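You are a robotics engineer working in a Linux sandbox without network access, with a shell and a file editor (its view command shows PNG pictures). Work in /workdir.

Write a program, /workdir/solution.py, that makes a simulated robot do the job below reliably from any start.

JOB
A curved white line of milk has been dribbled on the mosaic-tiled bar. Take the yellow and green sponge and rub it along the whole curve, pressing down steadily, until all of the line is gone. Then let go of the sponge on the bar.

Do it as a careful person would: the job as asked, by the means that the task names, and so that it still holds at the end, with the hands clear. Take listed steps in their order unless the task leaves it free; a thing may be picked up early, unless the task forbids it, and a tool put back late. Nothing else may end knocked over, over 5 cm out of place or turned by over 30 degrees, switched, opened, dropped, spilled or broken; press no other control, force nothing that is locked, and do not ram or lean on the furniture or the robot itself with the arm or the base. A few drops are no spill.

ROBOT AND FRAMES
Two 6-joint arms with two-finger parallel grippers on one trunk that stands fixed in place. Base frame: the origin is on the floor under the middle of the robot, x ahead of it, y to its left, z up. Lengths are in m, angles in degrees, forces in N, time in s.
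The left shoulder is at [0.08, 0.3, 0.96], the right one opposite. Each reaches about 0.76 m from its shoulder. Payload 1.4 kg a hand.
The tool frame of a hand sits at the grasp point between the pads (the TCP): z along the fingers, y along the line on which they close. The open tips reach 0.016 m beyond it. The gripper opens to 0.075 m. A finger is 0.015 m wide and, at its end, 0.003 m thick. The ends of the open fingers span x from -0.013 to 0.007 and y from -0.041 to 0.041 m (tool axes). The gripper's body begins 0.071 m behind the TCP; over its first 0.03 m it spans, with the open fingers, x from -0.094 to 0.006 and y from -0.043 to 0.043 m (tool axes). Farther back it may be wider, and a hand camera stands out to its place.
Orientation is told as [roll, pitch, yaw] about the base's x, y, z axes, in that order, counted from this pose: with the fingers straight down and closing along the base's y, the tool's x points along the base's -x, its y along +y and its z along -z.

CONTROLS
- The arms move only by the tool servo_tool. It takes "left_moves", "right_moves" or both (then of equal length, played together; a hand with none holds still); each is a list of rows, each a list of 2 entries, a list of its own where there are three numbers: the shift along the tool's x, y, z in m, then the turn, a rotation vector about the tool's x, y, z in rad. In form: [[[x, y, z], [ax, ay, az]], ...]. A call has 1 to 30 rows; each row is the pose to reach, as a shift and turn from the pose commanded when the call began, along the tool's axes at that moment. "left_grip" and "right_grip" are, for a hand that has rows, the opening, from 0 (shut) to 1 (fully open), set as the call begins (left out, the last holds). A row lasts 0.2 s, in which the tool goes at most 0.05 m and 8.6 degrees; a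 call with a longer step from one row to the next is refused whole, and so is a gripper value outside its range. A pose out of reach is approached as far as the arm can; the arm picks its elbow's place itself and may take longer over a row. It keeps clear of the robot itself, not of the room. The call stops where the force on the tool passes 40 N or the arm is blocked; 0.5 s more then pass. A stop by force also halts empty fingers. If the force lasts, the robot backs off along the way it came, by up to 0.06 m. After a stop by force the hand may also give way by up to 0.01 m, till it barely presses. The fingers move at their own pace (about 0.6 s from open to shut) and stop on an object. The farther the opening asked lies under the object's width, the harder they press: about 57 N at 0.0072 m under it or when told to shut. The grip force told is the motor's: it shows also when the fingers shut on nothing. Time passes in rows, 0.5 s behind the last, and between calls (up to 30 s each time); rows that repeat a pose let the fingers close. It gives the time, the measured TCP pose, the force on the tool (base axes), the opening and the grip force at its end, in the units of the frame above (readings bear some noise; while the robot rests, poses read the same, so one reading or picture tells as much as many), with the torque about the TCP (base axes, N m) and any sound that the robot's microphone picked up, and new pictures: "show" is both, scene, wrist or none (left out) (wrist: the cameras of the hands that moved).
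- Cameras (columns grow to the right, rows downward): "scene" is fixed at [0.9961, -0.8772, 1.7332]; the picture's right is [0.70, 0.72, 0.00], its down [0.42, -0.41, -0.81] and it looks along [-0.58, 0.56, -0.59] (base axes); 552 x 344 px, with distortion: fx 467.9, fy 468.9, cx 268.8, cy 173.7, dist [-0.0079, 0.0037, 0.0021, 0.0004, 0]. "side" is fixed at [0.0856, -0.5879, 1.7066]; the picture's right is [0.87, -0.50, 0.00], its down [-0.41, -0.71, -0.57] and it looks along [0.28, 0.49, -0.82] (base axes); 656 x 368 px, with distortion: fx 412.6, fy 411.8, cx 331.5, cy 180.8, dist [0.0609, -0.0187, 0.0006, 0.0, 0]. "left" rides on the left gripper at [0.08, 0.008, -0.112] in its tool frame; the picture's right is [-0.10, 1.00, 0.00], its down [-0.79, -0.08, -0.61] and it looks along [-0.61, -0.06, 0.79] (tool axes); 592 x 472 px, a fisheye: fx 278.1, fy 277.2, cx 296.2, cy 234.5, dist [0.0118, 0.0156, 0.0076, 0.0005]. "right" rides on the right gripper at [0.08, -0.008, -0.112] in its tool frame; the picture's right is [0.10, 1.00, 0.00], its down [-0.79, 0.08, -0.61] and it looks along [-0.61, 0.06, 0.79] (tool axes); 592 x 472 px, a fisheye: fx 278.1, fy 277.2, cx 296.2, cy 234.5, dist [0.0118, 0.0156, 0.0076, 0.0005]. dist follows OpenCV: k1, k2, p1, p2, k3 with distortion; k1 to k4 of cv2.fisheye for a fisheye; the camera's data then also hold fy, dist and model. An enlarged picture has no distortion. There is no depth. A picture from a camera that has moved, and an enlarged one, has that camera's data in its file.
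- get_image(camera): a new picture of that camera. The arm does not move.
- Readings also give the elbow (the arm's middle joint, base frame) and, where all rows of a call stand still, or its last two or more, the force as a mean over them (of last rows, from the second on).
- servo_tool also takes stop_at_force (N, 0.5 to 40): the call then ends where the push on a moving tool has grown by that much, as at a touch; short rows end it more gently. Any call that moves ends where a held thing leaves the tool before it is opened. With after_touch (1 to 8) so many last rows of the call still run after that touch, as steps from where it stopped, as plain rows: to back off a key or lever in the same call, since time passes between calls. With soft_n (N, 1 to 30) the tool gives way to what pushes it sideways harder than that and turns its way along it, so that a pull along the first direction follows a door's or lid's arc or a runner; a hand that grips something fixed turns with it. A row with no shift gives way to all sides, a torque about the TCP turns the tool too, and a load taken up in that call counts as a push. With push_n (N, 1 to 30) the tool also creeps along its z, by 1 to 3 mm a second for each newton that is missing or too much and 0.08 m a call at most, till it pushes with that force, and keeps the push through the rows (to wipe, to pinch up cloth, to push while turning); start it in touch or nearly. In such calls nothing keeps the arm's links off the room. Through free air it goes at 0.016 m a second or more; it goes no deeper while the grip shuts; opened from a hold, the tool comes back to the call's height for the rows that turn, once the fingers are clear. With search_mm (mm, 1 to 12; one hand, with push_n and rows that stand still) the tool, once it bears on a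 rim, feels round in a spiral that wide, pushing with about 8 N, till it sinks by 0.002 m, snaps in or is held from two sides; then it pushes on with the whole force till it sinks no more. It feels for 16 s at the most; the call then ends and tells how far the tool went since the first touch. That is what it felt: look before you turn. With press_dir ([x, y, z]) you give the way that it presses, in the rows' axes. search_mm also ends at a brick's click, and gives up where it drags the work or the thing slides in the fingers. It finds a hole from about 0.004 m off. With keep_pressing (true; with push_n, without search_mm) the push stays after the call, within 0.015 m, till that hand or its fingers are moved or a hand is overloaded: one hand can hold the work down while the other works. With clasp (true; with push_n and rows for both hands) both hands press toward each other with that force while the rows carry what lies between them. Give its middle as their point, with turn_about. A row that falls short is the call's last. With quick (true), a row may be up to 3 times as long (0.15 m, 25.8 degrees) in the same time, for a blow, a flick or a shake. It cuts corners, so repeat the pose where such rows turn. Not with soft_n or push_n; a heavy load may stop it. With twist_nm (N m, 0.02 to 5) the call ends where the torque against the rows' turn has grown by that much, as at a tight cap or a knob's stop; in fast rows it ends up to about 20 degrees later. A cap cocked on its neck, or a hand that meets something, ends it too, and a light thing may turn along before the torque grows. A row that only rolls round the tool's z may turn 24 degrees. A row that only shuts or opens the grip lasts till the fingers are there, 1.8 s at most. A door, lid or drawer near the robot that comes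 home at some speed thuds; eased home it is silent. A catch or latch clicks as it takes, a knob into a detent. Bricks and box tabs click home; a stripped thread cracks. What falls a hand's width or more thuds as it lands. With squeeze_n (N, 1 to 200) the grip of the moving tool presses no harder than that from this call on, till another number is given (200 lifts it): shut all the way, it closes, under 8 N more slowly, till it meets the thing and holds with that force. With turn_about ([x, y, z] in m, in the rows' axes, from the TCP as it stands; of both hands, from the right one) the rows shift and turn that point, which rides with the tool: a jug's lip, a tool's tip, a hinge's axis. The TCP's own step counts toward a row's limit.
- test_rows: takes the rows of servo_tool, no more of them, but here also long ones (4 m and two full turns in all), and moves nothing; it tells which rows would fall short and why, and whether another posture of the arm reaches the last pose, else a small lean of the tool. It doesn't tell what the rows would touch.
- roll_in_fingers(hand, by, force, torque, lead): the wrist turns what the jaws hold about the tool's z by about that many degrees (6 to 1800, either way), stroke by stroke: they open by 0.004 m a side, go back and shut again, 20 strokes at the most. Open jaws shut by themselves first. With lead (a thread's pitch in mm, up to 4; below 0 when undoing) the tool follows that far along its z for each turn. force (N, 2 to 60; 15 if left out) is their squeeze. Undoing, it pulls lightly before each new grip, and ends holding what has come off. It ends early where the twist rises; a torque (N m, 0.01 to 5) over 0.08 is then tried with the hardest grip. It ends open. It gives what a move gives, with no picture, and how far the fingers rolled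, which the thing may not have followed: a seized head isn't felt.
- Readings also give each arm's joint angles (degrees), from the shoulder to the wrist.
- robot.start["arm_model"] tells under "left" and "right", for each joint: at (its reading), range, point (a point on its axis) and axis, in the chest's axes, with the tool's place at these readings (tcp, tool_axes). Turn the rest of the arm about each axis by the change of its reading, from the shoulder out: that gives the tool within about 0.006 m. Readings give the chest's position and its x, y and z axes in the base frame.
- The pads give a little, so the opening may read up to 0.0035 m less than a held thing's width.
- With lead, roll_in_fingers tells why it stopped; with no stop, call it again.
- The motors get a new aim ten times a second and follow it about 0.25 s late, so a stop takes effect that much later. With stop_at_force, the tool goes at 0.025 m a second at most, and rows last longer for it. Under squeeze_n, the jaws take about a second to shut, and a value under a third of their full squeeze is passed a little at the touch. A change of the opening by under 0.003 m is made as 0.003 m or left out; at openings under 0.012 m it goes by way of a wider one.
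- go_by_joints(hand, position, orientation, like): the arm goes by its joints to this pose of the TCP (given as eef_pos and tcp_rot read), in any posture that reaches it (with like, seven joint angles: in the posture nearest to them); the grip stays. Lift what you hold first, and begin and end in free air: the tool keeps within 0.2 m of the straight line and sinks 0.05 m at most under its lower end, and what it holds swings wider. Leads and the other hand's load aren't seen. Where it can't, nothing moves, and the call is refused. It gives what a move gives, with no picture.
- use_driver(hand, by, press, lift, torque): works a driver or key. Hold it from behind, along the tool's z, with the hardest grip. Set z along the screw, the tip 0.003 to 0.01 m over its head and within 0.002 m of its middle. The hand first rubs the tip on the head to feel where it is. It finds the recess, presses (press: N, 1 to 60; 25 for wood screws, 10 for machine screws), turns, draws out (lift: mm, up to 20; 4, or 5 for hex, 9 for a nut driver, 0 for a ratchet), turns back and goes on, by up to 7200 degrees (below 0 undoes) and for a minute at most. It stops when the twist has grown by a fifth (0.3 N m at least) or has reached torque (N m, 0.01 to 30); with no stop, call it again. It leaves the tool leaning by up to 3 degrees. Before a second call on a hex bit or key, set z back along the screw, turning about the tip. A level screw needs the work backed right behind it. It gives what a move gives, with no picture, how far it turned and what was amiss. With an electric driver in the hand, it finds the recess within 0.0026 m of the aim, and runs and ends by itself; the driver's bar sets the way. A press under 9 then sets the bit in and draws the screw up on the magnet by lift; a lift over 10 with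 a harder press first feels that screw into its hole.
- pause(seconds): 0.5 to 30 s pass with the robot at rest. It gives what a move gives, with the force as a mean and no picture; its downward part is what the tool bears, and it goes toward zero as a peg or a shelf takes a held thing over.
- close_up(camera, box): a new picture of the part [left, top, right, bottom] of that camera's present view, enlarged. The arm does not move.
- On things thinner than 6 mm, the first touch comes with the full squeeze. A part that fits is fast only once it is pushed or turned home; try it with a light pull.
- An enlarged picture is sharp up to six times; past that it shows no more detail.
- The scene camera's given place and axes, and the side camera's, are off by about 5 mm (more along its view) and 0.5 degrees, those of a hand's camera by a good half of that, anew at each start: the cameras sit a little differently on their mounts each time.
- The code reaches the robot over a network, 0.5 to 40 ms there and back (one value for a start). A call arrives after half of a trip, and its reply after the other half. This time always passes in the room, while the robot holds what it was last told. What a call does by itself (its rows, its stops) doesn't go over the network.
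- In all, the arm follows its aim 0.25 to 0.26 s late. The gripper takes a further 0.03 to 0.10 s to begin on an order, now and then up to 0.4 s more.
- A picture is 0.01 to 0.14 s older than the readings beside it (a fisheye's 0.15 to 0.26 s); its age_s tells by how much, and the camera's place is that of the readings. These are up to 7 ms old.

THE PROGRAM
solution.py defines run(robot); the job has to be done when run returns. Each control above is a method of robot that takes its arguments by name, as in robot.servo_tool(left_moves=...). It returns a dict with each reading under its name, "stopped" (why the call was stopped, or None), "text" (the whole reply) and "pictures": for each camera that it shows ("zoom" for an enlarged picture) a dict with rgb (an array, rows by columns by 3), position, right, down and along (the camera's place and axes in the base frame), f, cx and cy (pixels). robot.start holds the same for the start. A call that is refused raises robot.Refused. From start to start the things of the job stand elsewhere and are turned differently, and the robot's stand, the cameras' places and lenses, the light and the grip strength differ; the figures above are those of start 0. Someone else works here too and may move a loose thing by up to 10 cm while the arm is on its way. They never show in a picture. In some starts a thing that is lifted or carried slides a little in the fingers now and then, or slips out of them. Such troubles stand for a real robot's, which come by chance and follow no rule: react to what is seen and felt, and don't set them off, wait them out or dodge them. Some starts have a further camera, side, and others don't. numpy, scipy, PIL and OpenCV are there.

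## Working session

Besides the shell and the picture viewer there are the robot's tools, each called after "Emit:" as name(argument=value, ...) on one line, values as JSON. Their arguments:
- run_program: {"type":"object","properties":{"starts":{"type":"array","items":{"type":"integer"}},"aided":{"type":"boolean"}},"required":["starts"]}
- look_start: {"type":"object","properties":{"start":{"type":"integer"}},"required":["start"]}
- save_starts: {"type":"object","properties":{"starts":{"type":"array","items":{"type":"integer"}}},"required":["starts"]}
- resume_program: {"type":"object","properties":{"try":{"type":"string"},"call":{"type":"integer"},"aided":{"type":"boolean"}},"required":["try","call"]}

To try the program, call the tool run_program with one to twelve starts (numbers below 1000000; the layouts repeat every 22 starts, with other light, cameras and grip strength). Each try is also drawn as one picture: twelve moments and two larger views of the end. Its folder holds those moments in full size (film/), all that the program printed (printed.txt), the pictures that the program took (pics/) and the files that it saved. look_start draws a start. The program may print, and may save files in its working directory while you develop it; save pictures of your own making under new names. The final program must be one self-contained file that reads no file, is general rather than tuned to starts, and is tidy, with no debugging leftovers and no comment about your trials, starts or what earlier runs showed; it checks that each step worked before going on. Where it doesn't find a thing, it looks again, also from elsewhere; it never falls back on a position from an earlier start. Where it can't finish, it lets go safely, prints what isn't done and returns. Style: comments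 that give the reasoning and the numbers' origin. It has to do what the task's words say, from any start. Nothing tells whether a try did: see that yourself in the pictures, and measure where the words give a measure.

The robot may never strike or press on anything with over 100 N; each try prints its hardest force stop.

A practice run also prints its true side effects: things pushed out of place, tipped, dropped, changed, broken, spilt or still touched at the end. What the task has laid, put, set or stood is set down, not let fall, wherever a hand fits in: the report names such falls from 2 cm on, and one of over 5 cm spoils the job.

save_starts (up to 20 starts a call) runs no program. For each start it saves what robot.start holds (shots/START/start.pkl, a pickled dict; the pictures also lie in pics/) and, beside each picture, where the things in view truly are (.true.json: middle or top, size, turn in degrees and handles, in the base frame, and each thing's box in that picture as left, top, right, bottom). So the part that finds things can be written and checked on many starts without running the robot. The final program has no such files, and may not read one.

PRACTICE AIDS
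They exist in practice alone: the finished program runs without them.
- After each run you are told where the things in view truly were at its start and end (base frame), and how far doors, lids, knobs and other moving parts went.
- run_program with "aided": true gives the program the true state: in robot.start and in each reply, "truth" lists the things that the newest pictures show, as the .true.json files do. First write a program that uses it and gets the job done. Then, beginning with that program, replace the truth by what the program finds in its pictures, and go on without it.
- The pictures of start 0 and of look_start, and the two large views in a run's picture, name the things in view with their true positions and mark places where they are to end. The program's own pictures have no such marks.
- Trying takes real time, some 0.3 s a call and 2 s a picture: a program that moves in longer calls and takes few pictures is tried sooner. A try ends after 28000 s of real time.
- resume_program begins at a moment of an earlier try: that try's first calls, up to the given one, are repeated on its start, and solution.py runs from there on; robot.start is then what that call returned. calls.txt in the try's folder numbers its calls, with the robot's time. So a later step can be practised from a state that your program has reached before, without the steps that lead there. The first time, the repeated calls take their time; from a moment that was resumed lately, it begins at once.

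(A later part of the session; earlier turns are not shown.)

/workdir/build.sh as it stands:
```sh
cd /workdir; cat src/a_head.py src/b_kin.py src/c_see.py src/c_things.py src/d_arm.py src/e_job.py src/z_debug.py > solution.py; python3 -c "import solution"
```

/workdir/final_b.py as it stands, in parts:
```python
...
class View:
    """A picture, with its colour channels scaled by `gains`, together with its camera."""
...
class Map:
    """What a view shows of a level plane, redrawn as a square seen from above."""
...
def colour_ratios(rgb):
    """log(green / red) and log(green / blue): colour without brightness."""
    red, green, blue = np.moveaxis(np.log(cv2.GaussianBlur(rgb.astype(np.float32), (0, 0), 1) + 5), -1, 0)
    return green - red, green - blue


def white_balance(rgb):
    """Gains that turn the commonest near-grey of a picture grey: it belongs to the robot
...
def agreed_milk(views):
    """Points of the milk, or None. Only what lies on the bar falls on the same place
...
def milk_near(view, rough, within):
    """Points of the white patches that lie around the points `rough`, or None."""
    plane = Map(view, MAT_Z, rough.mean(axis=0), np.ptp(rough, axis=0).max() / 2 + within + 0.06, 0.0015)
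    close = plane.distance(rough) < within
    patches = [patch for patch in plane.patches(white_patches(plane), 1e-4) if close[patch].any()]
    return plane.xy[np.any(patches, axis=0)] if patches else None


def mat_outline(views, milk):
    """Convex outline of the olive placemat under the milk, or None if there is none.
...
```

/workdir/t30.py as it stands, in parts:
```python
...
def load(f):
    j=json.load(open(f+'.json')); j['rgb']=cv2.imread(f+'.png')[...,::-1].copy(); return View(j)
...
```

View /workdir/v/a.png

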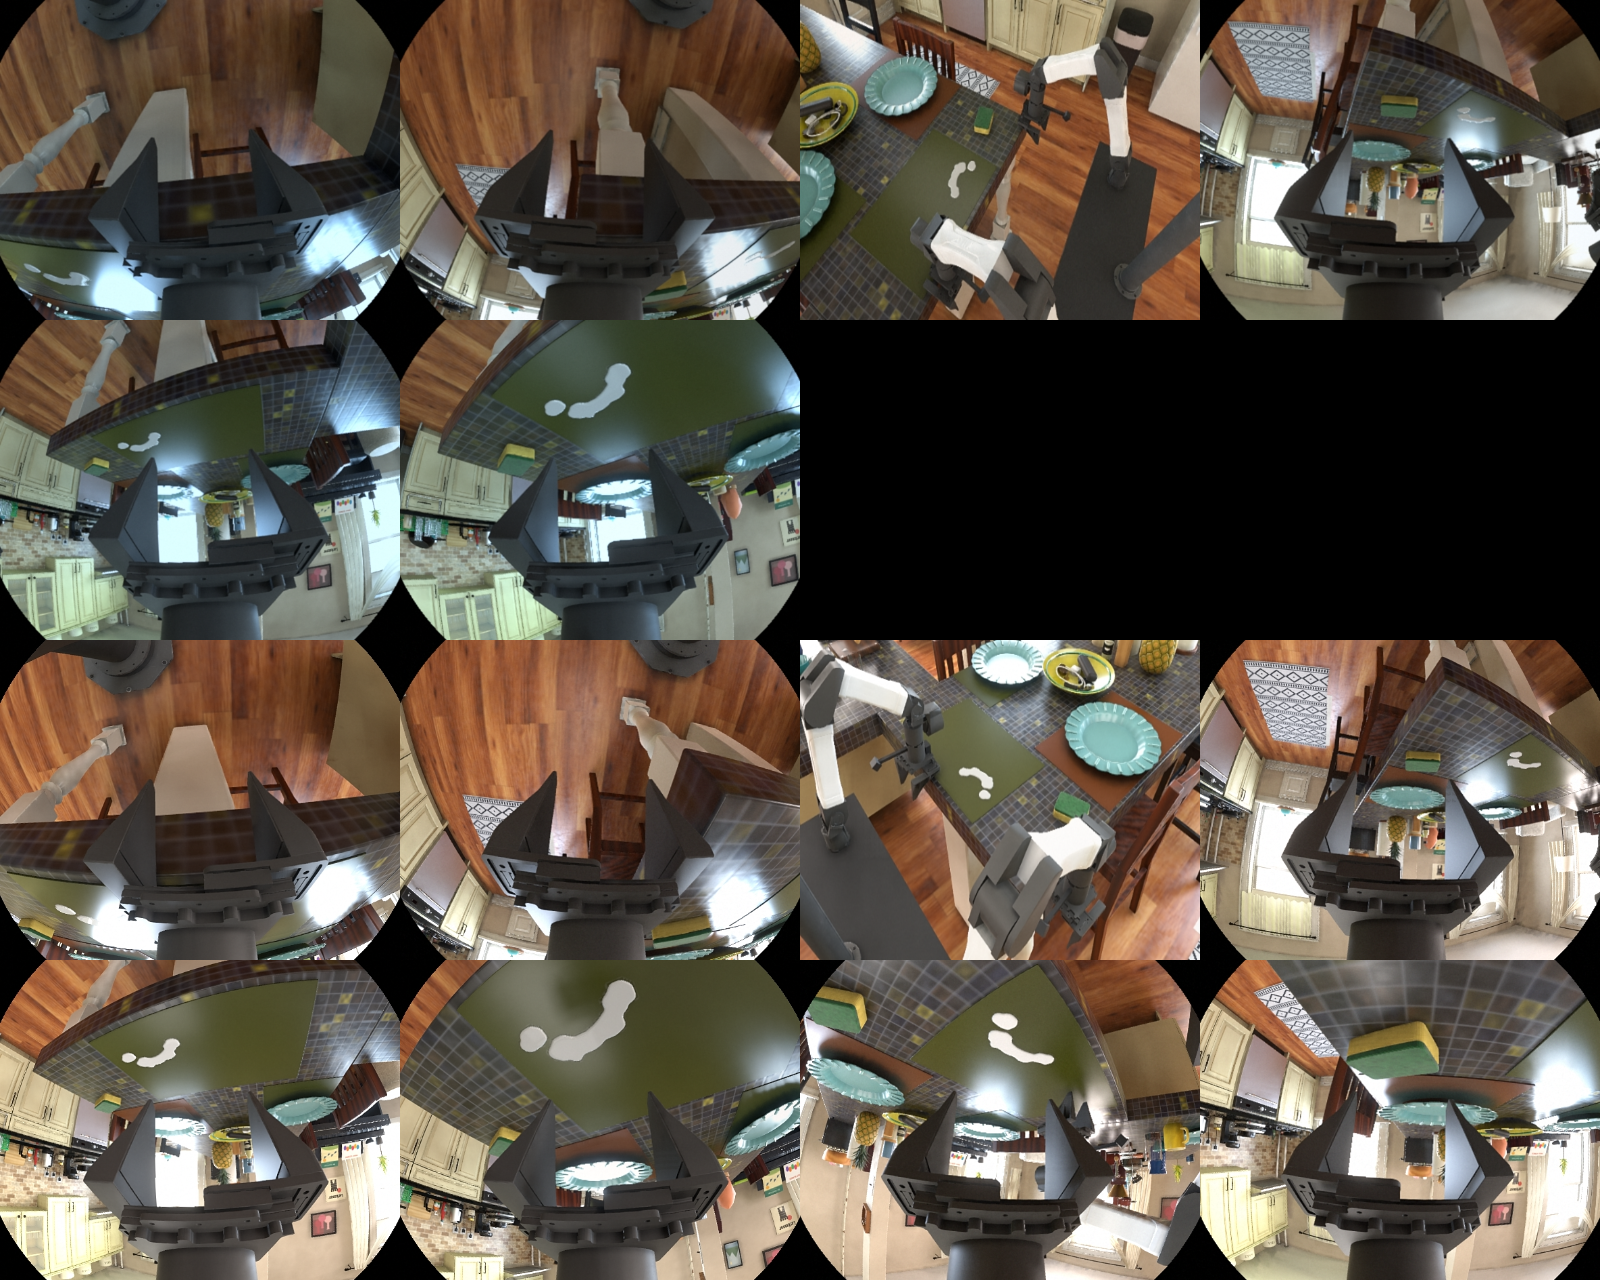

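```bash
cd /workdir && grep -n "debug(" src/*.py | cut -c1-220; cat mk.sh; cat ed.py; cat lib2.py | head -60
```

```text
src/c_things.py:47:        debug("sponge fit", fit.x, scatter)
src/c_things.py:135:        debug("rim", np.percentile(rim[plain & (distance < 0.06)], [50, 99, 99.9, 100]), (plain & (distance < 0.002)).sum() / (distance < 0.002).sum())
src/d_arm.py:45:        if short or reply["stopped"]: debug("incomplete", self.side, reply["stopped"], short and short.string[short.start():].split("\n")[0], reply[f"{self.side}_joint angles"])
src/d_arm.py:127:        debug("raw", tcp, self.tilt, self.rise, view=view, raw=True)
src/d_arm.py:128:        debug("look", self.side, Rotation.from_matrix(self.tilt).as_rotvec(degrees=True), self.rise, coherence, MOUNT_ERRORS[self.finger_edges.argmax(axis=1)], view=view.corrected(self.tilt, self.rise, t
src/e_job.py:84:                debug("milk", arm.side, milk.mean(axis=0), np.ptp(milk, axis=0), np.ptp(self.rough, axis=0))
src/e_job.py:126:            debug("hover", sponge, miss, np.degrees(twist))
src/e_job.py:157:            debug("slide", top, np.degrees([crosswise, twist, lean]), needed, way)
src/e_job.py:161:            debug("sliding", pose[0], arm.pose[0], arm.force)
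src/e_job.py:167:                debug("sliding", position - offset, arm.pose[0], arm.force)
src/e_job.py:172:            debug("slid", sponge)
src/e_job.py:182:            debug("centred", (arm.pose[0] - position) @ axes[:, 1])
src/e_job.py:186:        debug("centred low", (arm.pose[0] - position) @ axes[:, 1], arm.pose[0] - position)
src/e_job.py:191:        debug("touch", position, arm.pose[0] - position, arm.force)
src/e_job.py:202:            debug("gap", GRIP_Z - arm.pose[0][2])
src/e_job.py:226:            debug("down", arm.pose[0], np.degrees(grip), arm.force)
src/e_job.py:231:            debug("lifted", arm.width, self.grip_height)
src/e_job.py:269:            debug("set down", arm.pose[0] - down[0], arm.force)
src/e_job.py:308:            debug("pin", touch, arm.pose[0], arm.force, arm.command[0] - arm.read[0])
src/e_job.py:317:        debug("pinforce", self.holder.force)
src/e_job.py:349:        debug("pressed", arm.pose[0] - pose(line[0])[0], arm.force)
src/e_job.py:360:            debug("stroke", arm.command_for(*pose(points[part[-1]])), way * tangent[part[-1]], arm.command, arm.read, arm.force, arm.width, done, raw=True)
src/e_job.py:361:            debug("err", -miss * 1000, trim * 1000, arm.force, arm.width, done)
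src/e_job.py:368:        debug("rubbed", done, arm.width)
src/e_job.py:398:            debug("line", line[::5], np.degrees(self.wiping_lean(line)))
src/e_job.py:403:            debug("rests", sponge, self.rest)
src/e_job.py:407:            debug("inspect", milk, self.mat, raw=True)
src/e_job.py:409:            debug("left", None if left is None else (len(left), left.mean(axis=0)))
src/e_job.py:430:    debug("second", view=job.holder.look_at(job.rough.mean(axis=0))); job.holder.park()
src/z_debug.py:5:def debug(tag,*a,view=None,raw=False):
src/z_debug.py:17:                    v=Camera(robot,c).view(); debug('end '+c,view=v)
# usage: sh mk.sh exp.py   -> solution.py = library + experiment
cd /workdir; cat src/a_head.py src/b_kin.py src/c_see.py src/c_things.py src/d_arm.py src/e_job.py $1 src/z_debug.py > solution.py; python3 -c "import solution"
def sub(path, old, new, count=1):
    s=open(path).read()
    assert old in s, (path, old)
    open(path,'w').write(s.replace(old,new,count))
def between(path, a, b, new):
    s=open(path).read()
    i=s.index(a); j=s.index(b,i) if b else len(s)
    open(path,'w').write(s[:i]+new+s[j:])
import cv2
def ik(p,R,ybase):
    # returns q (deg) in right-arm signs + stretch
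    W=p-0.1666*R[:,2]-0.0433*R[:,0]
    d=W-np.array([0.06,ybase,0.96]); az=np.arctan2(d[1],d[0])
    u=np.array([np.cos(az),np.sin(az),0]); n=np.array([-u[1],u[0],0]); z=R[:,2]
    pitch=np.arctan2(z@u,z[2])%(2*np.pi); side=np.arcsin(z@n)
    r=d@u-0.02-0.0738*np.sin(pitch); h=d[2]-0.0738*np.cos(pitch)
    L1,L2=0.264,0.2523; D=np.hypot(r,h)
    if D>L1+L2: return None
    bend=np.arccos((D*D-L1*L1-L2*L2)/(2*L1*L2))
    q2=np.arctan2(r,h)-np.arctan2(L2*np.sin(bend),L1+L2*np.cos(bend))
    q2=np.degrees(q2);q3=np.degrees(bend)+13.8;q4=np.degrees(pitch)+(179.68-179.68)-q2-q3
    x0=np.cos(pitch)*u-np.sin(pitch)*np.array([0,0,1.]); y0=np.cross(z,x0)
    roll=np.degrees(np.arctan2(R[:,0]@y0,R[:,0]@x0))
    return np.array([np.degrees(az),q2,q3,q4,90+np.degrees(side),roll,D])
def project(c,P):
    P=np.asarray(P,float); d=P-np.asarray(c['position'])
    x=d@np.asarray(c['right']); y=d@np.asarray(c['down']); z=d@np.asarray(c['along'])
    k=c.get('dist'); m=c.get('model')
    if m=='fisheye':
        r=np.hypot(x,y)+1e-12; t=np.arctan2(r,z); td=t*(1+k[0]*t**2+k[1]*t**4+k[2]*t**6+k[3]*t**8); a=x/r*td;b=y/r*td
    else:
        z=np.maximum(z,1e-3);a=x/z;b=y/z
        if k is not None:
            r2=np.minimum(a*a+b*b,2); s=1+k[0]*r2+k[1]*r2**2+k[4]*r2**3
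            a,b=a*s+2*k[2]*a*b+k[3]*(r2+2*a*a), b*s+k[2]*(r2+2*b*b)+2*k[3]*a*b
    return np.stack([c['f']*a+c['cx'],c.get('fy',c['f'])*b+c['cy']],-1)
def ortho(c,z,x0,x1,y0,y1,res):
    X,Y=np.meshgrid(np.arange(x1,x0,-res),np.arange(y1,y0,-res),indexing='ij')
    uv=project(c,np.stack([X,Y,0*X+z],-1)).astype(np.float32)
    return cv2.remap(c['rgb'],uv[...,0],uv[...,1],cv2.INTER_LINEAR)
def rays(c,uv):
    uv=np.asarray(uv,float); a=(uv[...,0]-c['cx'])/c['f']; b=(uv[...,1]-c['cy'])/c.get('fy',c['f']); k=c.get('dist')
    if c.get('model')=='fisheye':
        td=np.hypot(a,b)+1e-12;t=td.copy()
        for _ in range(8): t=td/(1+k[0]*t**2+k[1]*t**4+k[2]*t**6+k[3]*t**8)
        v=np.stack([a/td*np.sin(t),b/td*np.sin(t),np.cos(t)],-1)
    else:
        v=np.stack([a,b,np.ones_like(a)],-1); v/=np.linalg.norm(v,axis=-1,keepdims=True)
    return v@np.array([c['right'],c['down'],c['along']])
def turned(c,R,dp=0):
    d=dict(c)
    for k in('right','down','along'): d[k]=R@np.asarray(c[k])
    d['position']=np.asarray(c['position'])+dp
    return d
def manhattan(c):
    g=cv2.cvtColor(c['rgb'],cv2.COLOR_RGB2GRAY).astype(np.float32); g=np.log(cv2.GaussianBlur(g,(0,0),0.9)+15)
    gx=cv2.Scharr(g,-1,1,0)/32;gy=cv2.Scharr(g,-1,0,1)/32
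    B=lambda m:cv2.GaussianBlur(m,(0,0),2.0)
    xx,xy,yy=B(gx*gx),B(gx*gy),B(gy*gy); an=np.hypot(xx-yy,2*xy); coh=an/(xx+yy+1e-9)
    th=0.5*np.arctan2(2*xy,xx-yy)
    V,U=np.mgrid[:g.shape[0],:g.shape[1]]
    m=(coh>0.7)&(an>0.01**2)&(np.hypot(U-c['cx'],V-c['cy'])<290)&(V<330)&(V>4)&(U>4)&(U<g.shape[1]-5)
    uv=np.stack([U[m],V[m]],-1).astype(float);t=np.stack([-np.sin(th[m]),np.cos(th[m])],-1)
    r=rays(c,uv);n=np.cross(rays(c,uv-t*.5),rays(c,uv+t*.5));n/=np.linalg.norm(n,axis=1,keepdims=True)
    R=np.eye(3)
    for s in [8,6,5,4,3,3,2,2,2,1.5,1.5,1.5,1.5,1.5,1.5]:
        nn=n@R.T; rr=r@R.T; res=nn[:,:2]/np.sqrt(1-rr[:,:2]**2+1e-6); k=np.argmin(abs(res),1); i=np.arange(len(k)); e=res[i,k]
        w=np.exp(-.5*(e/np.radians(s))**2)*(rr[:,2]<-.3)
```

```bash
cd /workdir && cat > noside.py <<'EOF'


_run_side = run


def run(robot):
    robot.start["pictures"].pop("side", None)
    _run_side(robot)
EOF
sh build.sh && cat noside.py >> solution.py && python3 -c "import solution"
```

```text
(no output)
```

Emit:
run_program(starts=[243,251])

```text
start 243: the program ran to its end; ended at 28 s after 18 calls; force stops 0; side effects: none; picture: runs/037_start243/film.png
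truly, at the start (base frame, m): sponge middle [0.627, -0.196, 0.929]; placemat middle [0.645, 0.157, 0.914], turned -90.0 degrees; mug middle [0.279, 0.657, 0.961], turned -130.0 degrees
truly, at the end (base frame, m): sponge middle [0.627, -0.196, 0.929]; mug middle [0.279, 0.657, 0.961], turned -130.0 degrees; placemat middle [0.645, 0.157, 0.914], turned -90.0 degrees
Not done: wiping up the milk (there is no place to hold the placemat)

start 251: the program ran to its end; ended at 156 s after 84 calls; force stops 0; side effects: none; picture: runs/037_start251/film.png
truly, at the start (base frame, m): sponge middle [0.634, -0.136, 0.929]; placemat middle [0.545, 0.257, 0.914], turned -90.0 degrees
truly, at the end (base frame, m): sponge middle [0.615, -0.112, 0.929]; placemat middle [0.543, 0.258, 0.914], turned -90.0 degrees
```

```bash
cd /workdir && cat runs/037_start243/debug.txt | cut -c1-200; echo; grep -E "pin|milk|look" runs/037_start251/debug.txt | cut -c1-200; cat > t35.py <<'EOF'
import sys,pickle,glob,json,numpy as np,cv2
import final_b as S
def mk(d):
    v=S.View.__new__(S.View); v.__dict__.update(d); return v
rows=[]
for r in sys.argv[1:]:
    L=pickle.load(open(r+'/log.pkl','rb'))
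    looks=[mk(v) for t,a,v in L if t=='look']
    j=json.load(open(r+'/pics/000_scene.json')); j['rgb']=cv2.imread(r+'/pics/000_scene.png')[...,::-1]
    sc=S.View(j,S.white_balance(j['rgb']))
    views=looks[:2]+[sc]
    rough=S.agreed_milk(views)
    milk=S.milk_near(looks[2],rough,0.03)
    cells=[]
    for v in views+[looks[2]]:
        p=S.Map(v,S.MAT_Z,milk.mean(axis=0),0.4,0.002)
        im=(p.rgb*p.seen[...,None]).astype(np.uint8).copy()
        m=S.mat_outline([v],milk)
        if m is not None: cv2.polylines(im,[p.cells(m).astype(np.int32)],True,(255,0,0),1)
        m=S.mat_outline(views+[looks[2]],milk)
        cv2.polylines(im,[p.cells(m).astype(np.int32)],True,(0,255,255),1)
        a,b=S.colour_ratios(p.rgb)
        c=p.cells(milk.mean(axis=0)+[0,0.14]).astype(int)
        print(r,a[c[1],c[0]],b[c[1],c[0]],p.rgb[c[1],c[0]])
        cells.append(im[...,::-1])
    print(m.min(0),m.max(0),milk.min(0),milk.max(0))
    rows.append(np.hstack(cells))
cv2.imwrite('v/a.png',np.vstack(rows))
EOF
python3 t35.py runs/037_start243 runs/037_start251
```

```text
1 look right [1.1213 0.4653 0.4022] 0.0026 0.4686 [-0.0016  0.0028]
3 look left [0.5837 3.7028 3.2051] -0.0107 0.4248 [-0.0012  0.004 ]
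4 sponge fit [ 0.6315 -0.1923  1.8819  1.0719] 0.0013
5 sponge fit [ 0.7147 -0.1297  2.0724  2.2873] 0.0135
6 sponge fit [ 1.3599  0.2168  0.7738 17.82  ] 0.0168
7 sponge fit [0.8656 0.3759 1.307  0.7113] 0.0048
8 sponge fit [ 0.6306 -0.1929  1.8688  1.0299] 0.0017
9 sponge fit [ 0.6316 -0.1929  1.8836  1.0366] 0.0013
10 sponge fit [0.8656 0.3759 1.307  0.7113] 0.0048
11 sponge fit [ 0.6302 -0.1931 -1.2699  0.9727] 0.0028
13 look left [3.3426 2.2299 2.8143] -0.0098 0.5852 [-0.0014  0.004 ]
14 milk left [0.5918 0.0313] [0.0765 0.147 ] [0.088 0.162]
16 look left [3.5151 2.5322 2.8549] -0.0092 0.5729 [-0.0012  0.004 ]
17 second
18 end scene

1 look right [-0.8856  2.2223 -1.2138] -0.0061 0.5324 [0.0008 0.0036]
3 look left [-0.0038  4.5095  3.3478] -0.0116 0.5745 [-0.0024  0.0012]
13 look left [2.5484 3.1759 3.1151] -0.0079 0.6407 [-0.0024  0.001 ]
14 milk left [0.4902 0.1327] [0.075  0.1455] [0.084 0.154]
15 pin [0.4735 0.3844 0.933 ] [0.4724 0.3868 0.9267] [ 3.7  0.8 11.1] [-0.014  -0.004  -0.0273]
16 pin [0.4735 0.3844 0.9247] [0.4723 0.387  0.9262] [ 4.6  0.3 15.6] [-0.0147 -0.0043 -0.035 ]
18 look right [-2.8529  0.257  -1.3722] -0.0048 0.5523 [0.001  0.0034]
19 milk right [0.492  0.1482] [0.0765 0.15  ] [0.075  0.1455]
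22 look right [-2.8076  0.6852 -1.6477] -0.0039 0.5726 [0.0014 0.003 ]
29 look right [-1.9564  1.4348 -1.1223] -0.004 0.6537 [0.0012 0.003 ]
41 look right [-1.5188  2.5798 -1.4333] -0.007 0.6082 [0.0014 0.0032]
48 look right [-1.7045  1.4326 -1.0637] -0.0019 0.6233 [0.0014 0.0032]
61 pinforce [ 2.6  0.2 13.2]
63 pinforce [ 1.2  0.9 13.7]
66 pinforce [ 1.8  0.  13.7]
69 pinforce [ 1.5 -0.2 12.7]
72 pinforce [ 0.7 -0.3 13. ]
75 pinforce [ 1.3 -0.9 13.8]
78 pinforce [ 0.8 -0.6 13.5]
81 pinforce [ 2.  -0.1 12.9]
84 pinforce [ 0.5 -0.6 12.8]
87 pinforce [ 0.3  0.1 14. ]
90 pinforce [ 0.5 -0.1 12.7]
93 pinforce [ 0.8  0.1 12.7]
96 pinforce [-0.1 -0.3 13.9]
102 look right [-2.4824  1.2363 -1.1805] -0.0015 0.6759 [0.0014 0.003 ]
109 look right [-3.2614  0.5024 -1.5837] -0.003 0.5129 [0.0016 0.0032]
113 look left [2.7029 3.4216 3.1536] -0.0077 0.6619 [-0.0024  0.001 ]
runs/037_start243 0.13560057 0.018321037 [79. 91. 89.]
runs/037_start243 0.11484051 0.11016226 [76. 86. 76.]
runs/037_start243 0.028438091 0.19224596 [90. 93. 76.]
runs/037_start243 0.079511166 0.59135175 [55. 61. 31.]
[[ 0.48279807 -0.07168815]] [[0.8037981  0.30931184]] [ 0.55386785 -0.04202658] [0.63036785 0.10497342]
runs/037_start251 0.023479462 0.3408847 [91. 93. 64.]
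runs/037_start251 0.050936222 0.4448719 [83. 87. 54.]
runs/037_start251 0.033738613 0.37845325 [101. 104.  70.]
runs/037_start251 0.036236763 0.4552033 [70. 73. 45.]
[[0.38419023 0.03271405]] [[0.7021902  0.48271406]] [0.45232226 0.06106035] [0.52732226 0.20656035]
```

View /workdir/v/a.png

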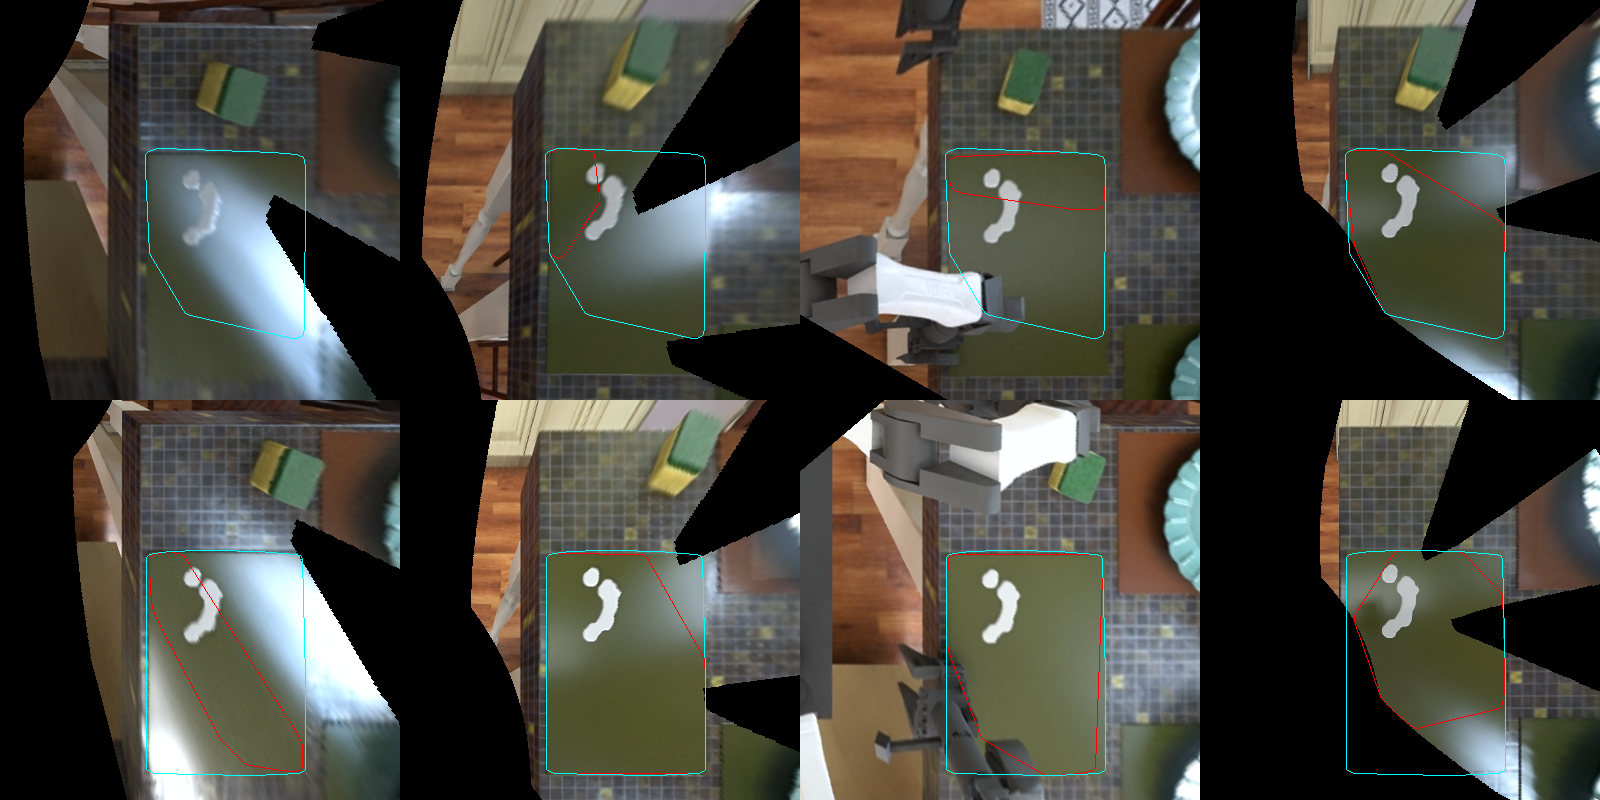

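```bash
cd /workdir && ls runs/036_start251 runs/036_start251/film; paste runs/036_start251/calls.txt runs/037_start251/calls.txt runs/034_start229/calls.txt | cut -c1-150 | sed -n 10,90p; sed -n 100,125p src/c_things.py; sed -n 75,92p src/e_job.py; sed -n 276,325p src/e_job.py; sed -n 372,395p src/e_job.py
```

```text
runs/036_start251:
calls.txt
film
film.png
pics
printed.txt
solution.py

runs/036_start251/film:
00_0s.png
01_15s.png
02_29s.png
03_41s.png
04_51s.png
05_62s.png
06_83s.png
07_98s.png
08_114s.png
09_129s.png
10_146s.png
11_154s.png
10 16.2 s pause	10 16.1 s pause	10 17.0 s pause
11 16.2 s get_image	11 16.2 s get_image	11 17.0 s get_image
12 19.1 s servo_tool	12 19.3 s servo_tool	12 20.3 s servo_tool
13 21.1 s servo_tool	13 21.2 s servo_tool	13 22.2 s servo_tool
14 22.6 s servo_tool	14 22.8 s servo_tool	14 23.8 s servo_tool
15 23.7 s pause	15 23.8 s pause	15 24.8 s pause
16 24.6 s servo_tool	16 24.8 s servo_tool	16 28.0 s servo_tool
17 25.7 s pause	17 25.8 s pause	17 29.0 s pause
18 28.8 s servo_tool	18 28.9 s servo_tool	18 29.0 s get_image
19 29.9 s pause	19 30.0 s pause	19 32.2 s servo_tool
20 29.9 s get_image	20 30.0 s get_image	20 33.3 s pause
21 33.1 s servo_tool	21 33.2 s servo_tool	21 33.3 s get_image
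22 34.1 s pause	22 34.2 s pause	22 34.9 s servo_tool
23 34.2 s get_image	23 34.3 s get_image	23 36.0 s pause
24 35.9 s servo_tool	24 35.6 s servo_tool	24 36.0 s get_image
25 36.9 s pause	25 36.7 s pause	25 38.2 s servo_tool
26 37.0 s get_image	26 36.7 s get_image	26 40.1 s servo_tool
27 38.8 s servo_tool	27 38.7 s servo_tool	27 41.3 s servo_tool
28 40.5 s servo_tool	28 40.5 s servo_tool	28 43.0 s servo_tool
29 41.7 s servo_tool	29 41.6 s servo_tool	29 45.2 s servo_tool
30 43.4 s servo_tool	30 43.4 s servo_tool	30 46.5 s servo_tool
31 45.6 s servo_tool	31 45.5 s servo_tool	31 48.1 s servo_tool
32 46.3 s servo_tool	32 46.3 s servo_tool	32 50.2 s servo_tool
33 47.7 s servo_tool	33 47.6 s servo_tool	33 51.8 s servo_tool
34 49.8 s servo_tool	34 49.8 s servo_tool	34 52.8 s pause
35 51.0 s servo_tool	35 51.1 s servo_tool	35 52.9 s get_image
36 52.0 s pause	36 52.2 s pause	36 55.7 s servo_tool
37 52.1 s get_image	37 52.2 s get_image	37 56.8 s pause
38 55.2 s servo_tool	38 55.4 s servo_tool	38 56.8 s get_image
39 56.3 s pause	39 56.5 s pause	39 58.3 s servo_tool
40 56.3 s get_image	40 56.5 s get_image	40 59.4 s pause
41 58.3 s servo_tool	41 58.6 s servo_tool	41 59.4 s get_image
42 59.9 s servo_tool	42 60.1 s servo_tool	42 61.3 s servo_tool
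43 61.2 s servo_tool	43 61.5 s servo_tool	43 62.8 s servo_tool
44 62.3 s pause	44 62.5 s pause	44 64.2 s servo_tool
45 63.6 s servo_tool	45 63.9 s servo_tool	45 65.2 s pause
46 64.7 s pause	46 64.9 s pause	46 66.5 s servo_tool
47 65.4 s servo_tool	47 69.0 s servo_tool	47 67.6 s pause
48 66.4 s pause	48 70.1 s servo_tool	48 72.1 s servo_tool
49 67.2 s servo_tool	49 73.5 s servo_tool	49 73.8 s servo_tool
50 68.2 s pause	50 76.2 s servo_tool	50 77.3 s servo_tool
51 71.4 s servo_tool	51 80.2 s servo_tool	51 80.1 s servo_tool
52 73.0 s servo_tool	52 83.2 s servo_tool	52 84.0 s servo_tool
53 76.4 s servo_tool	53 87.7 s servo_tool	53 87.0 s servo_tool
54 79.2 s servo_tool	54 90.9 s servo_tool	54 91.5 s servo_tool
55 82.9 s servo_tool	55 95.4 s servo_tool	55 94.7 s servo_tool
56 86.3 s servo_tool	56 98.4 s servo_tool	56 99.3 s servo_tool
57 90.8 s servo_tool	57 103.3 s servo_tool	57 102.2 s servo_tool
58 94.0 s servo_tool	58 106.6 s servo_tool	58 107.0 s servo_tool
59 98.3 s servo_tool	59 111.4 s servo_tool	59 110.3 s servo_tool
60 101.3 s servo_tool	60 114.5 s servo_tool	60 115.1 s servo_tool
61 106.3 s servo_tool	61 119.1 s servo_tool	61 118.3 s servo_tool
62 109.6 s servo_tool	62 122.3 s servo_tool	62 122.8 s servo_tool
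63 114.4 s servo_tool	63 124.8 s servo_tool	63 126.0 s servo_tool
64 117.4 s servo_tool	64 125.9 s servo_tool	64 128.5 s servo_tool
65 122.4 s servo_tool	65 128.8 s servo_tool	65 129.5 s servo_tool
66 125.6 s servo_tool	66 130.2 s servo_tool	66 132.5 s servo_tool
67 128.3 s servo_tool	67 130.9 s servo_tool	67 133.9 s servo_tool
68 129.3 s servo_tool	68 132.6 s servo_tool	68 134.6 s servo_tool
69 132.3 s servo_tool	69 134.7 s servo_tool	69 136.2 s servo_tool
70 133.7 s servo_tool	70 135.8 s pause	70 138.6 s servo_tool
71 134.4 s servo_tool	71 135.8 s get_image	71 139.6 s pause
72 136.0 s servo_tool	72 138.9 s servo_tool	72 139.6 s get_image
73 138.2 s servo_tool	73 140.0 s pause	73 142.8 s servo_tool
74 139.2 s pause	74 140.0 s get_image	74 143.8 s pause
75 139.2 s get_image	75 142.1 s servo_tool	75 143.8 s get_image
76 142.7 s servo_tool	76 143.9 s servo_tool	76 146.0 s servo_tool
77 143.7 s pause	77 147.0 s servo_tool	77 147.7 s servo_tool
78 143.7 s get_image	78 147.8 s servo_tool	78 150.9 s servo_tool
79 145.9 s servo_tool	79 149.9 s servo_tool	79 151.6 s servo_tool
80 147.6 s servo_tool	80 152.3 s servo_tool	80 153.8 s servo_tool
81 150.8 s servo_tool	81 153.3 s pause	
82 151.5 s servo_tool	82 153.4 s get_image	
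83 153.7 s servo_tool	83 156.3 s servo_tool	
	84 156.3 s get_image	


def mat_outline(views, milk):
    """Convex outline of the olive placemat under the milk, or None if there is none.
    Glare bleaches parts of it, but other parts in each view."""
    points = []
    for view in views:
        plane = Map(view, MAT_Z, milk.mean(axis=0), 0.4, 0.003)
        over_red, over_blue = colour_ratios(plane.rgb)
        # The sponge's shaded side looks olive too, and a yellow tile must not bridge to anything.
        olive = (np.abs(over_red - 0.03) < 0.14) & (over_blue > 0.27) & plane.seen & ~near_pad(plane, 0.05)
        olive = plane.morph(olive, cv2.MORPH_OPEN, 1.3 * TILE)
        close = plane.distance(milk) < 0.03
        points += [plane.xy[patch] for patch in plane.patches(olive, 0.004) if close[patch].any()]
    return cv2.convexHull(np.vstack(points).astype(np.float32)) if points else None


def depth_inside(outline, point):
    return cv2.pointPolygonTest(outline, (float(point[0]), float(point[1])), True)


def milk_left(view, milk):
    """Points of what is left around the wiped line, or None. On the plain mat even a thin
    film shows by its sharp rim, which a band-pass of a few mm brings out while it ignores
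    the sheen; on the tiles the joints would pass for such rims."""
    plane = Map(view, MAT_Z, milk.mean(axis=0), np.ptp(milk, axis=0).max() / 2 + 0.08, 0.001)
        raise Unfinished("the sponge was not found lying flat on the bar")

    def see_milk(self, arm):
        """The milk and the mat's outline from close by, in this arm's own coordinates."""
        for height, swing, within in ((0.2, 0, 0.03), (0.24, 0.35, 0.13), (0.26, -0.35, 0.13)):
            view = arm.look_at(self.rough.mean(axis=0), height, swing)
            milk = milk_near(view, self.rough, within)
            # The rough outline is blown up by the cameras' disagreement, about 0.02 m.
            if milk is not None and np.ptp(milk, axis=0).max() > np.ptp(self.rough, axis=0).max() - 0.035:
                debug("milk", arm.side, milk.mean(axis=0), np.ptp(milk, axis=0), np.ptp(self.rough, axis=0))
                self.rough = milk
                break
        return self.rough, mat_outline([view] + self.views, self.rough)

    # ------------------------------------------------------------ the sponge

    def in_reach(self, position, axes, spare=0.0):
        """Can the wiper come down to this pose from above, even if it lay `spare` farther?"""
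        their drag cannot turn it; 0.17 m away, the two hands clear each other."""
        side, line = self.holder.side, centre_line(milk)
        chord = (line[-1] - line[0]) / np.linalg.norm(line[-1] - line[0])
        spots = line.mean(axis=0) + np.mgrid[-0.3:0.31:0.01, -0.3:0.31:0.01].reshape(2, -1).T
        gap = np.linalg.norm(spots[:, None] - line, axis=2).min(axis=1)
        lever = np.abs((spots - line.mean(axis=0)) @ [-chord[1], chord[0]])
        own_side = (spots[:, 1] - line[:, 1].mean()) * self.holder.outward > 0
        order = np.argsort(lever + 0.3 * gap + 5 * np.maximum(0.17 - gap, 0))
        for spot in spots[order][(own_side & (gap > 0.13))[order]]:
            if depth_inside(mat, spot) > 0.045:      # room for both fingertips
                for lean in np.radians([10, 20, 30]):
                    touch, axes = at(spot, MAT_Z + TIP_DROP), attitude(bearing(side, spot), lean)
                    if self.holder.can_reach(touch, axes) and self.holder.can_reach(touch + HOVER * UP, axes):
                        return touch, axes
        raise Unfinished("there is no place to hold the placemat")

    def pin_mat(self, milk, mat):
        """Hold the mat down: loose, it slides with the sponge and shakes the milk apart."""
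        touch, axes = self.pinned = self.pin_pose(milk, mat)
        self.holder.move(touch + HOVER * UP, axes)
        self.holder.move(touch, axes, speed=0.04)
        self.press_mat()

    def press_mat(self):
        """Press the fingertips on the mat until the readings show the force."""
        arm = self.holder
        for _ in range(4):
            touch, axes = self.pinned
            arm.move(touch, axes, 0.04, PIN_FORCE * UP)
            arm.settle()
            # A mat lower than thought takes that much from the spring's travel.
            miss = arm.pose[0][2] - touch[2]
            debug("pin", touch, arm.pose[0], arm.force, arm.command[0] - arm.read[0])
            if abs(miss) < 0.003 and arm.force[2] > 0.6 * PIN_FORCE:
                return
            self.pinned = touch + np.clip(miss - 0.002, -0.015, 0.005) * UP, axes
        if arm.force[2] < 0.3 * PIN_FORCE:
            raise Unfinished("the placemat could not be held down")

    def keep_mat_pinned(self):
        """A stop of the wiping arm takes the pressure off the holding arm as well."""
        debug("pinforce", self.holder.force)
        if self.pinned and self.holder.force[2] < 0.5 * PIN_FORCE:
            self.press_mat()

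    def unpin_mat(self):
        if self.pinned:
            (position, axes), self.pinned = self.pinned, None
            self.holder.move(position, axes, speed=0.05)
            self.holder.move(position + HOVER * UP, axes, speed=0.05)
        self.carry_to(here, yaw)

    def secure_milk(self):
        """Pin the mat and return the milk as the wiper sees it."""
        for _ in range(3):
            before, mat = self.see_milk(self.holder)
            if mat is None:
                self.holder.park()
            else:
                self.pin_mat(before, mat)
            milk, self.mat = self.see_milk(self.wiper)
            # The two arms disagree by up to 0.025 m; more means that the mat was moved.
            if np.linalg.norm(milk.mean(axis=0) - before.mean(axis=0)) < 0.045:
                return milk
            self.stand_back()
        raise Unfinished("the milk could not be located")

    def work(self):
        """Wipe, put the sponge down and look, until no milk is left."""
        sponge = self.survey()
        milk = left = self.secure_milk()
        for _ in range(5):
            line = centre_line(left)
            # Start, and so also end, at the end far from the holding hand.
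```

View /workdir/runs/036_start251/film.png

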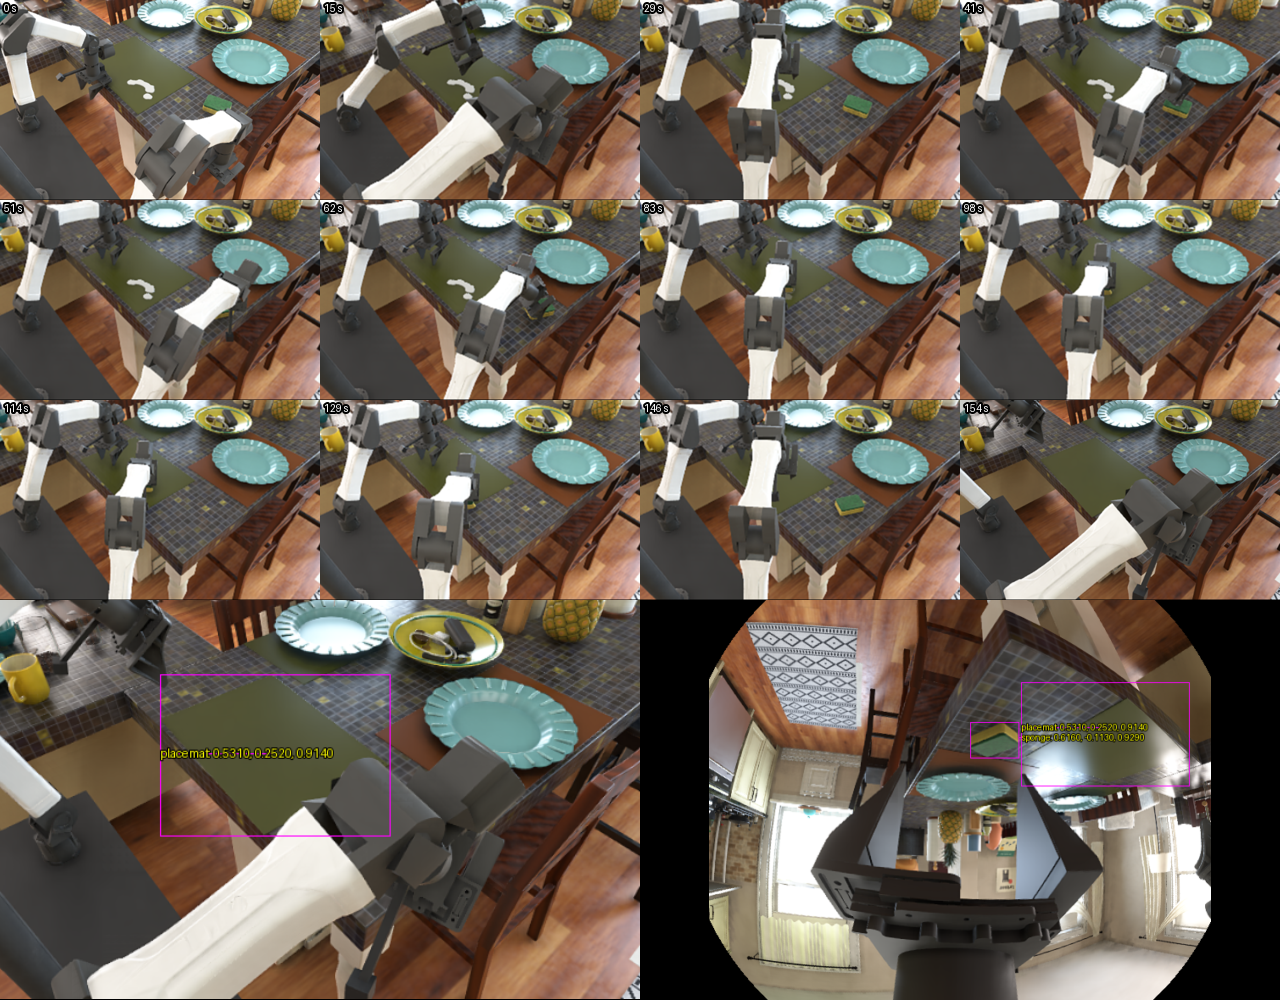

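```bash
cd /workdir && python3 -c "
import cv2,glob,numpy as np
f=sorted(glob.glob('runs/036_start251/film/*.png'))
ims=[cv2.imread(x) for x in f]; print(ims[0].shape)
h,w=ims[0].shape[:2]
cells=[]
for x,im in zip(f,ims):
    c=cv2.resize(im[int(h*.08):int(h*.68),int(w*.2):int(w*.65)],(400,330),interpolation=cv2.INTER_CUBIC)
    b=cv2.resize(ims[0][int(h*.08):int(h*.68),int(w*.2):int(w*.65)],(400,330),interpolation=cv2.INTER_CUBIC)
    d=np.clip(128+2*(c.astype(int)-b),0,255).astype(np.uint8)
    cv2.putText(d,x.split('/')[-1],(5,16),0,.6,(0,255,255),2); cells.append(d)
cv2.imwrite('v/a.png',np.vstack([np.hstack(cells[k:k+4]) for k in (0,4,8)]))
"
```

```text
(400, 640, 3)
```

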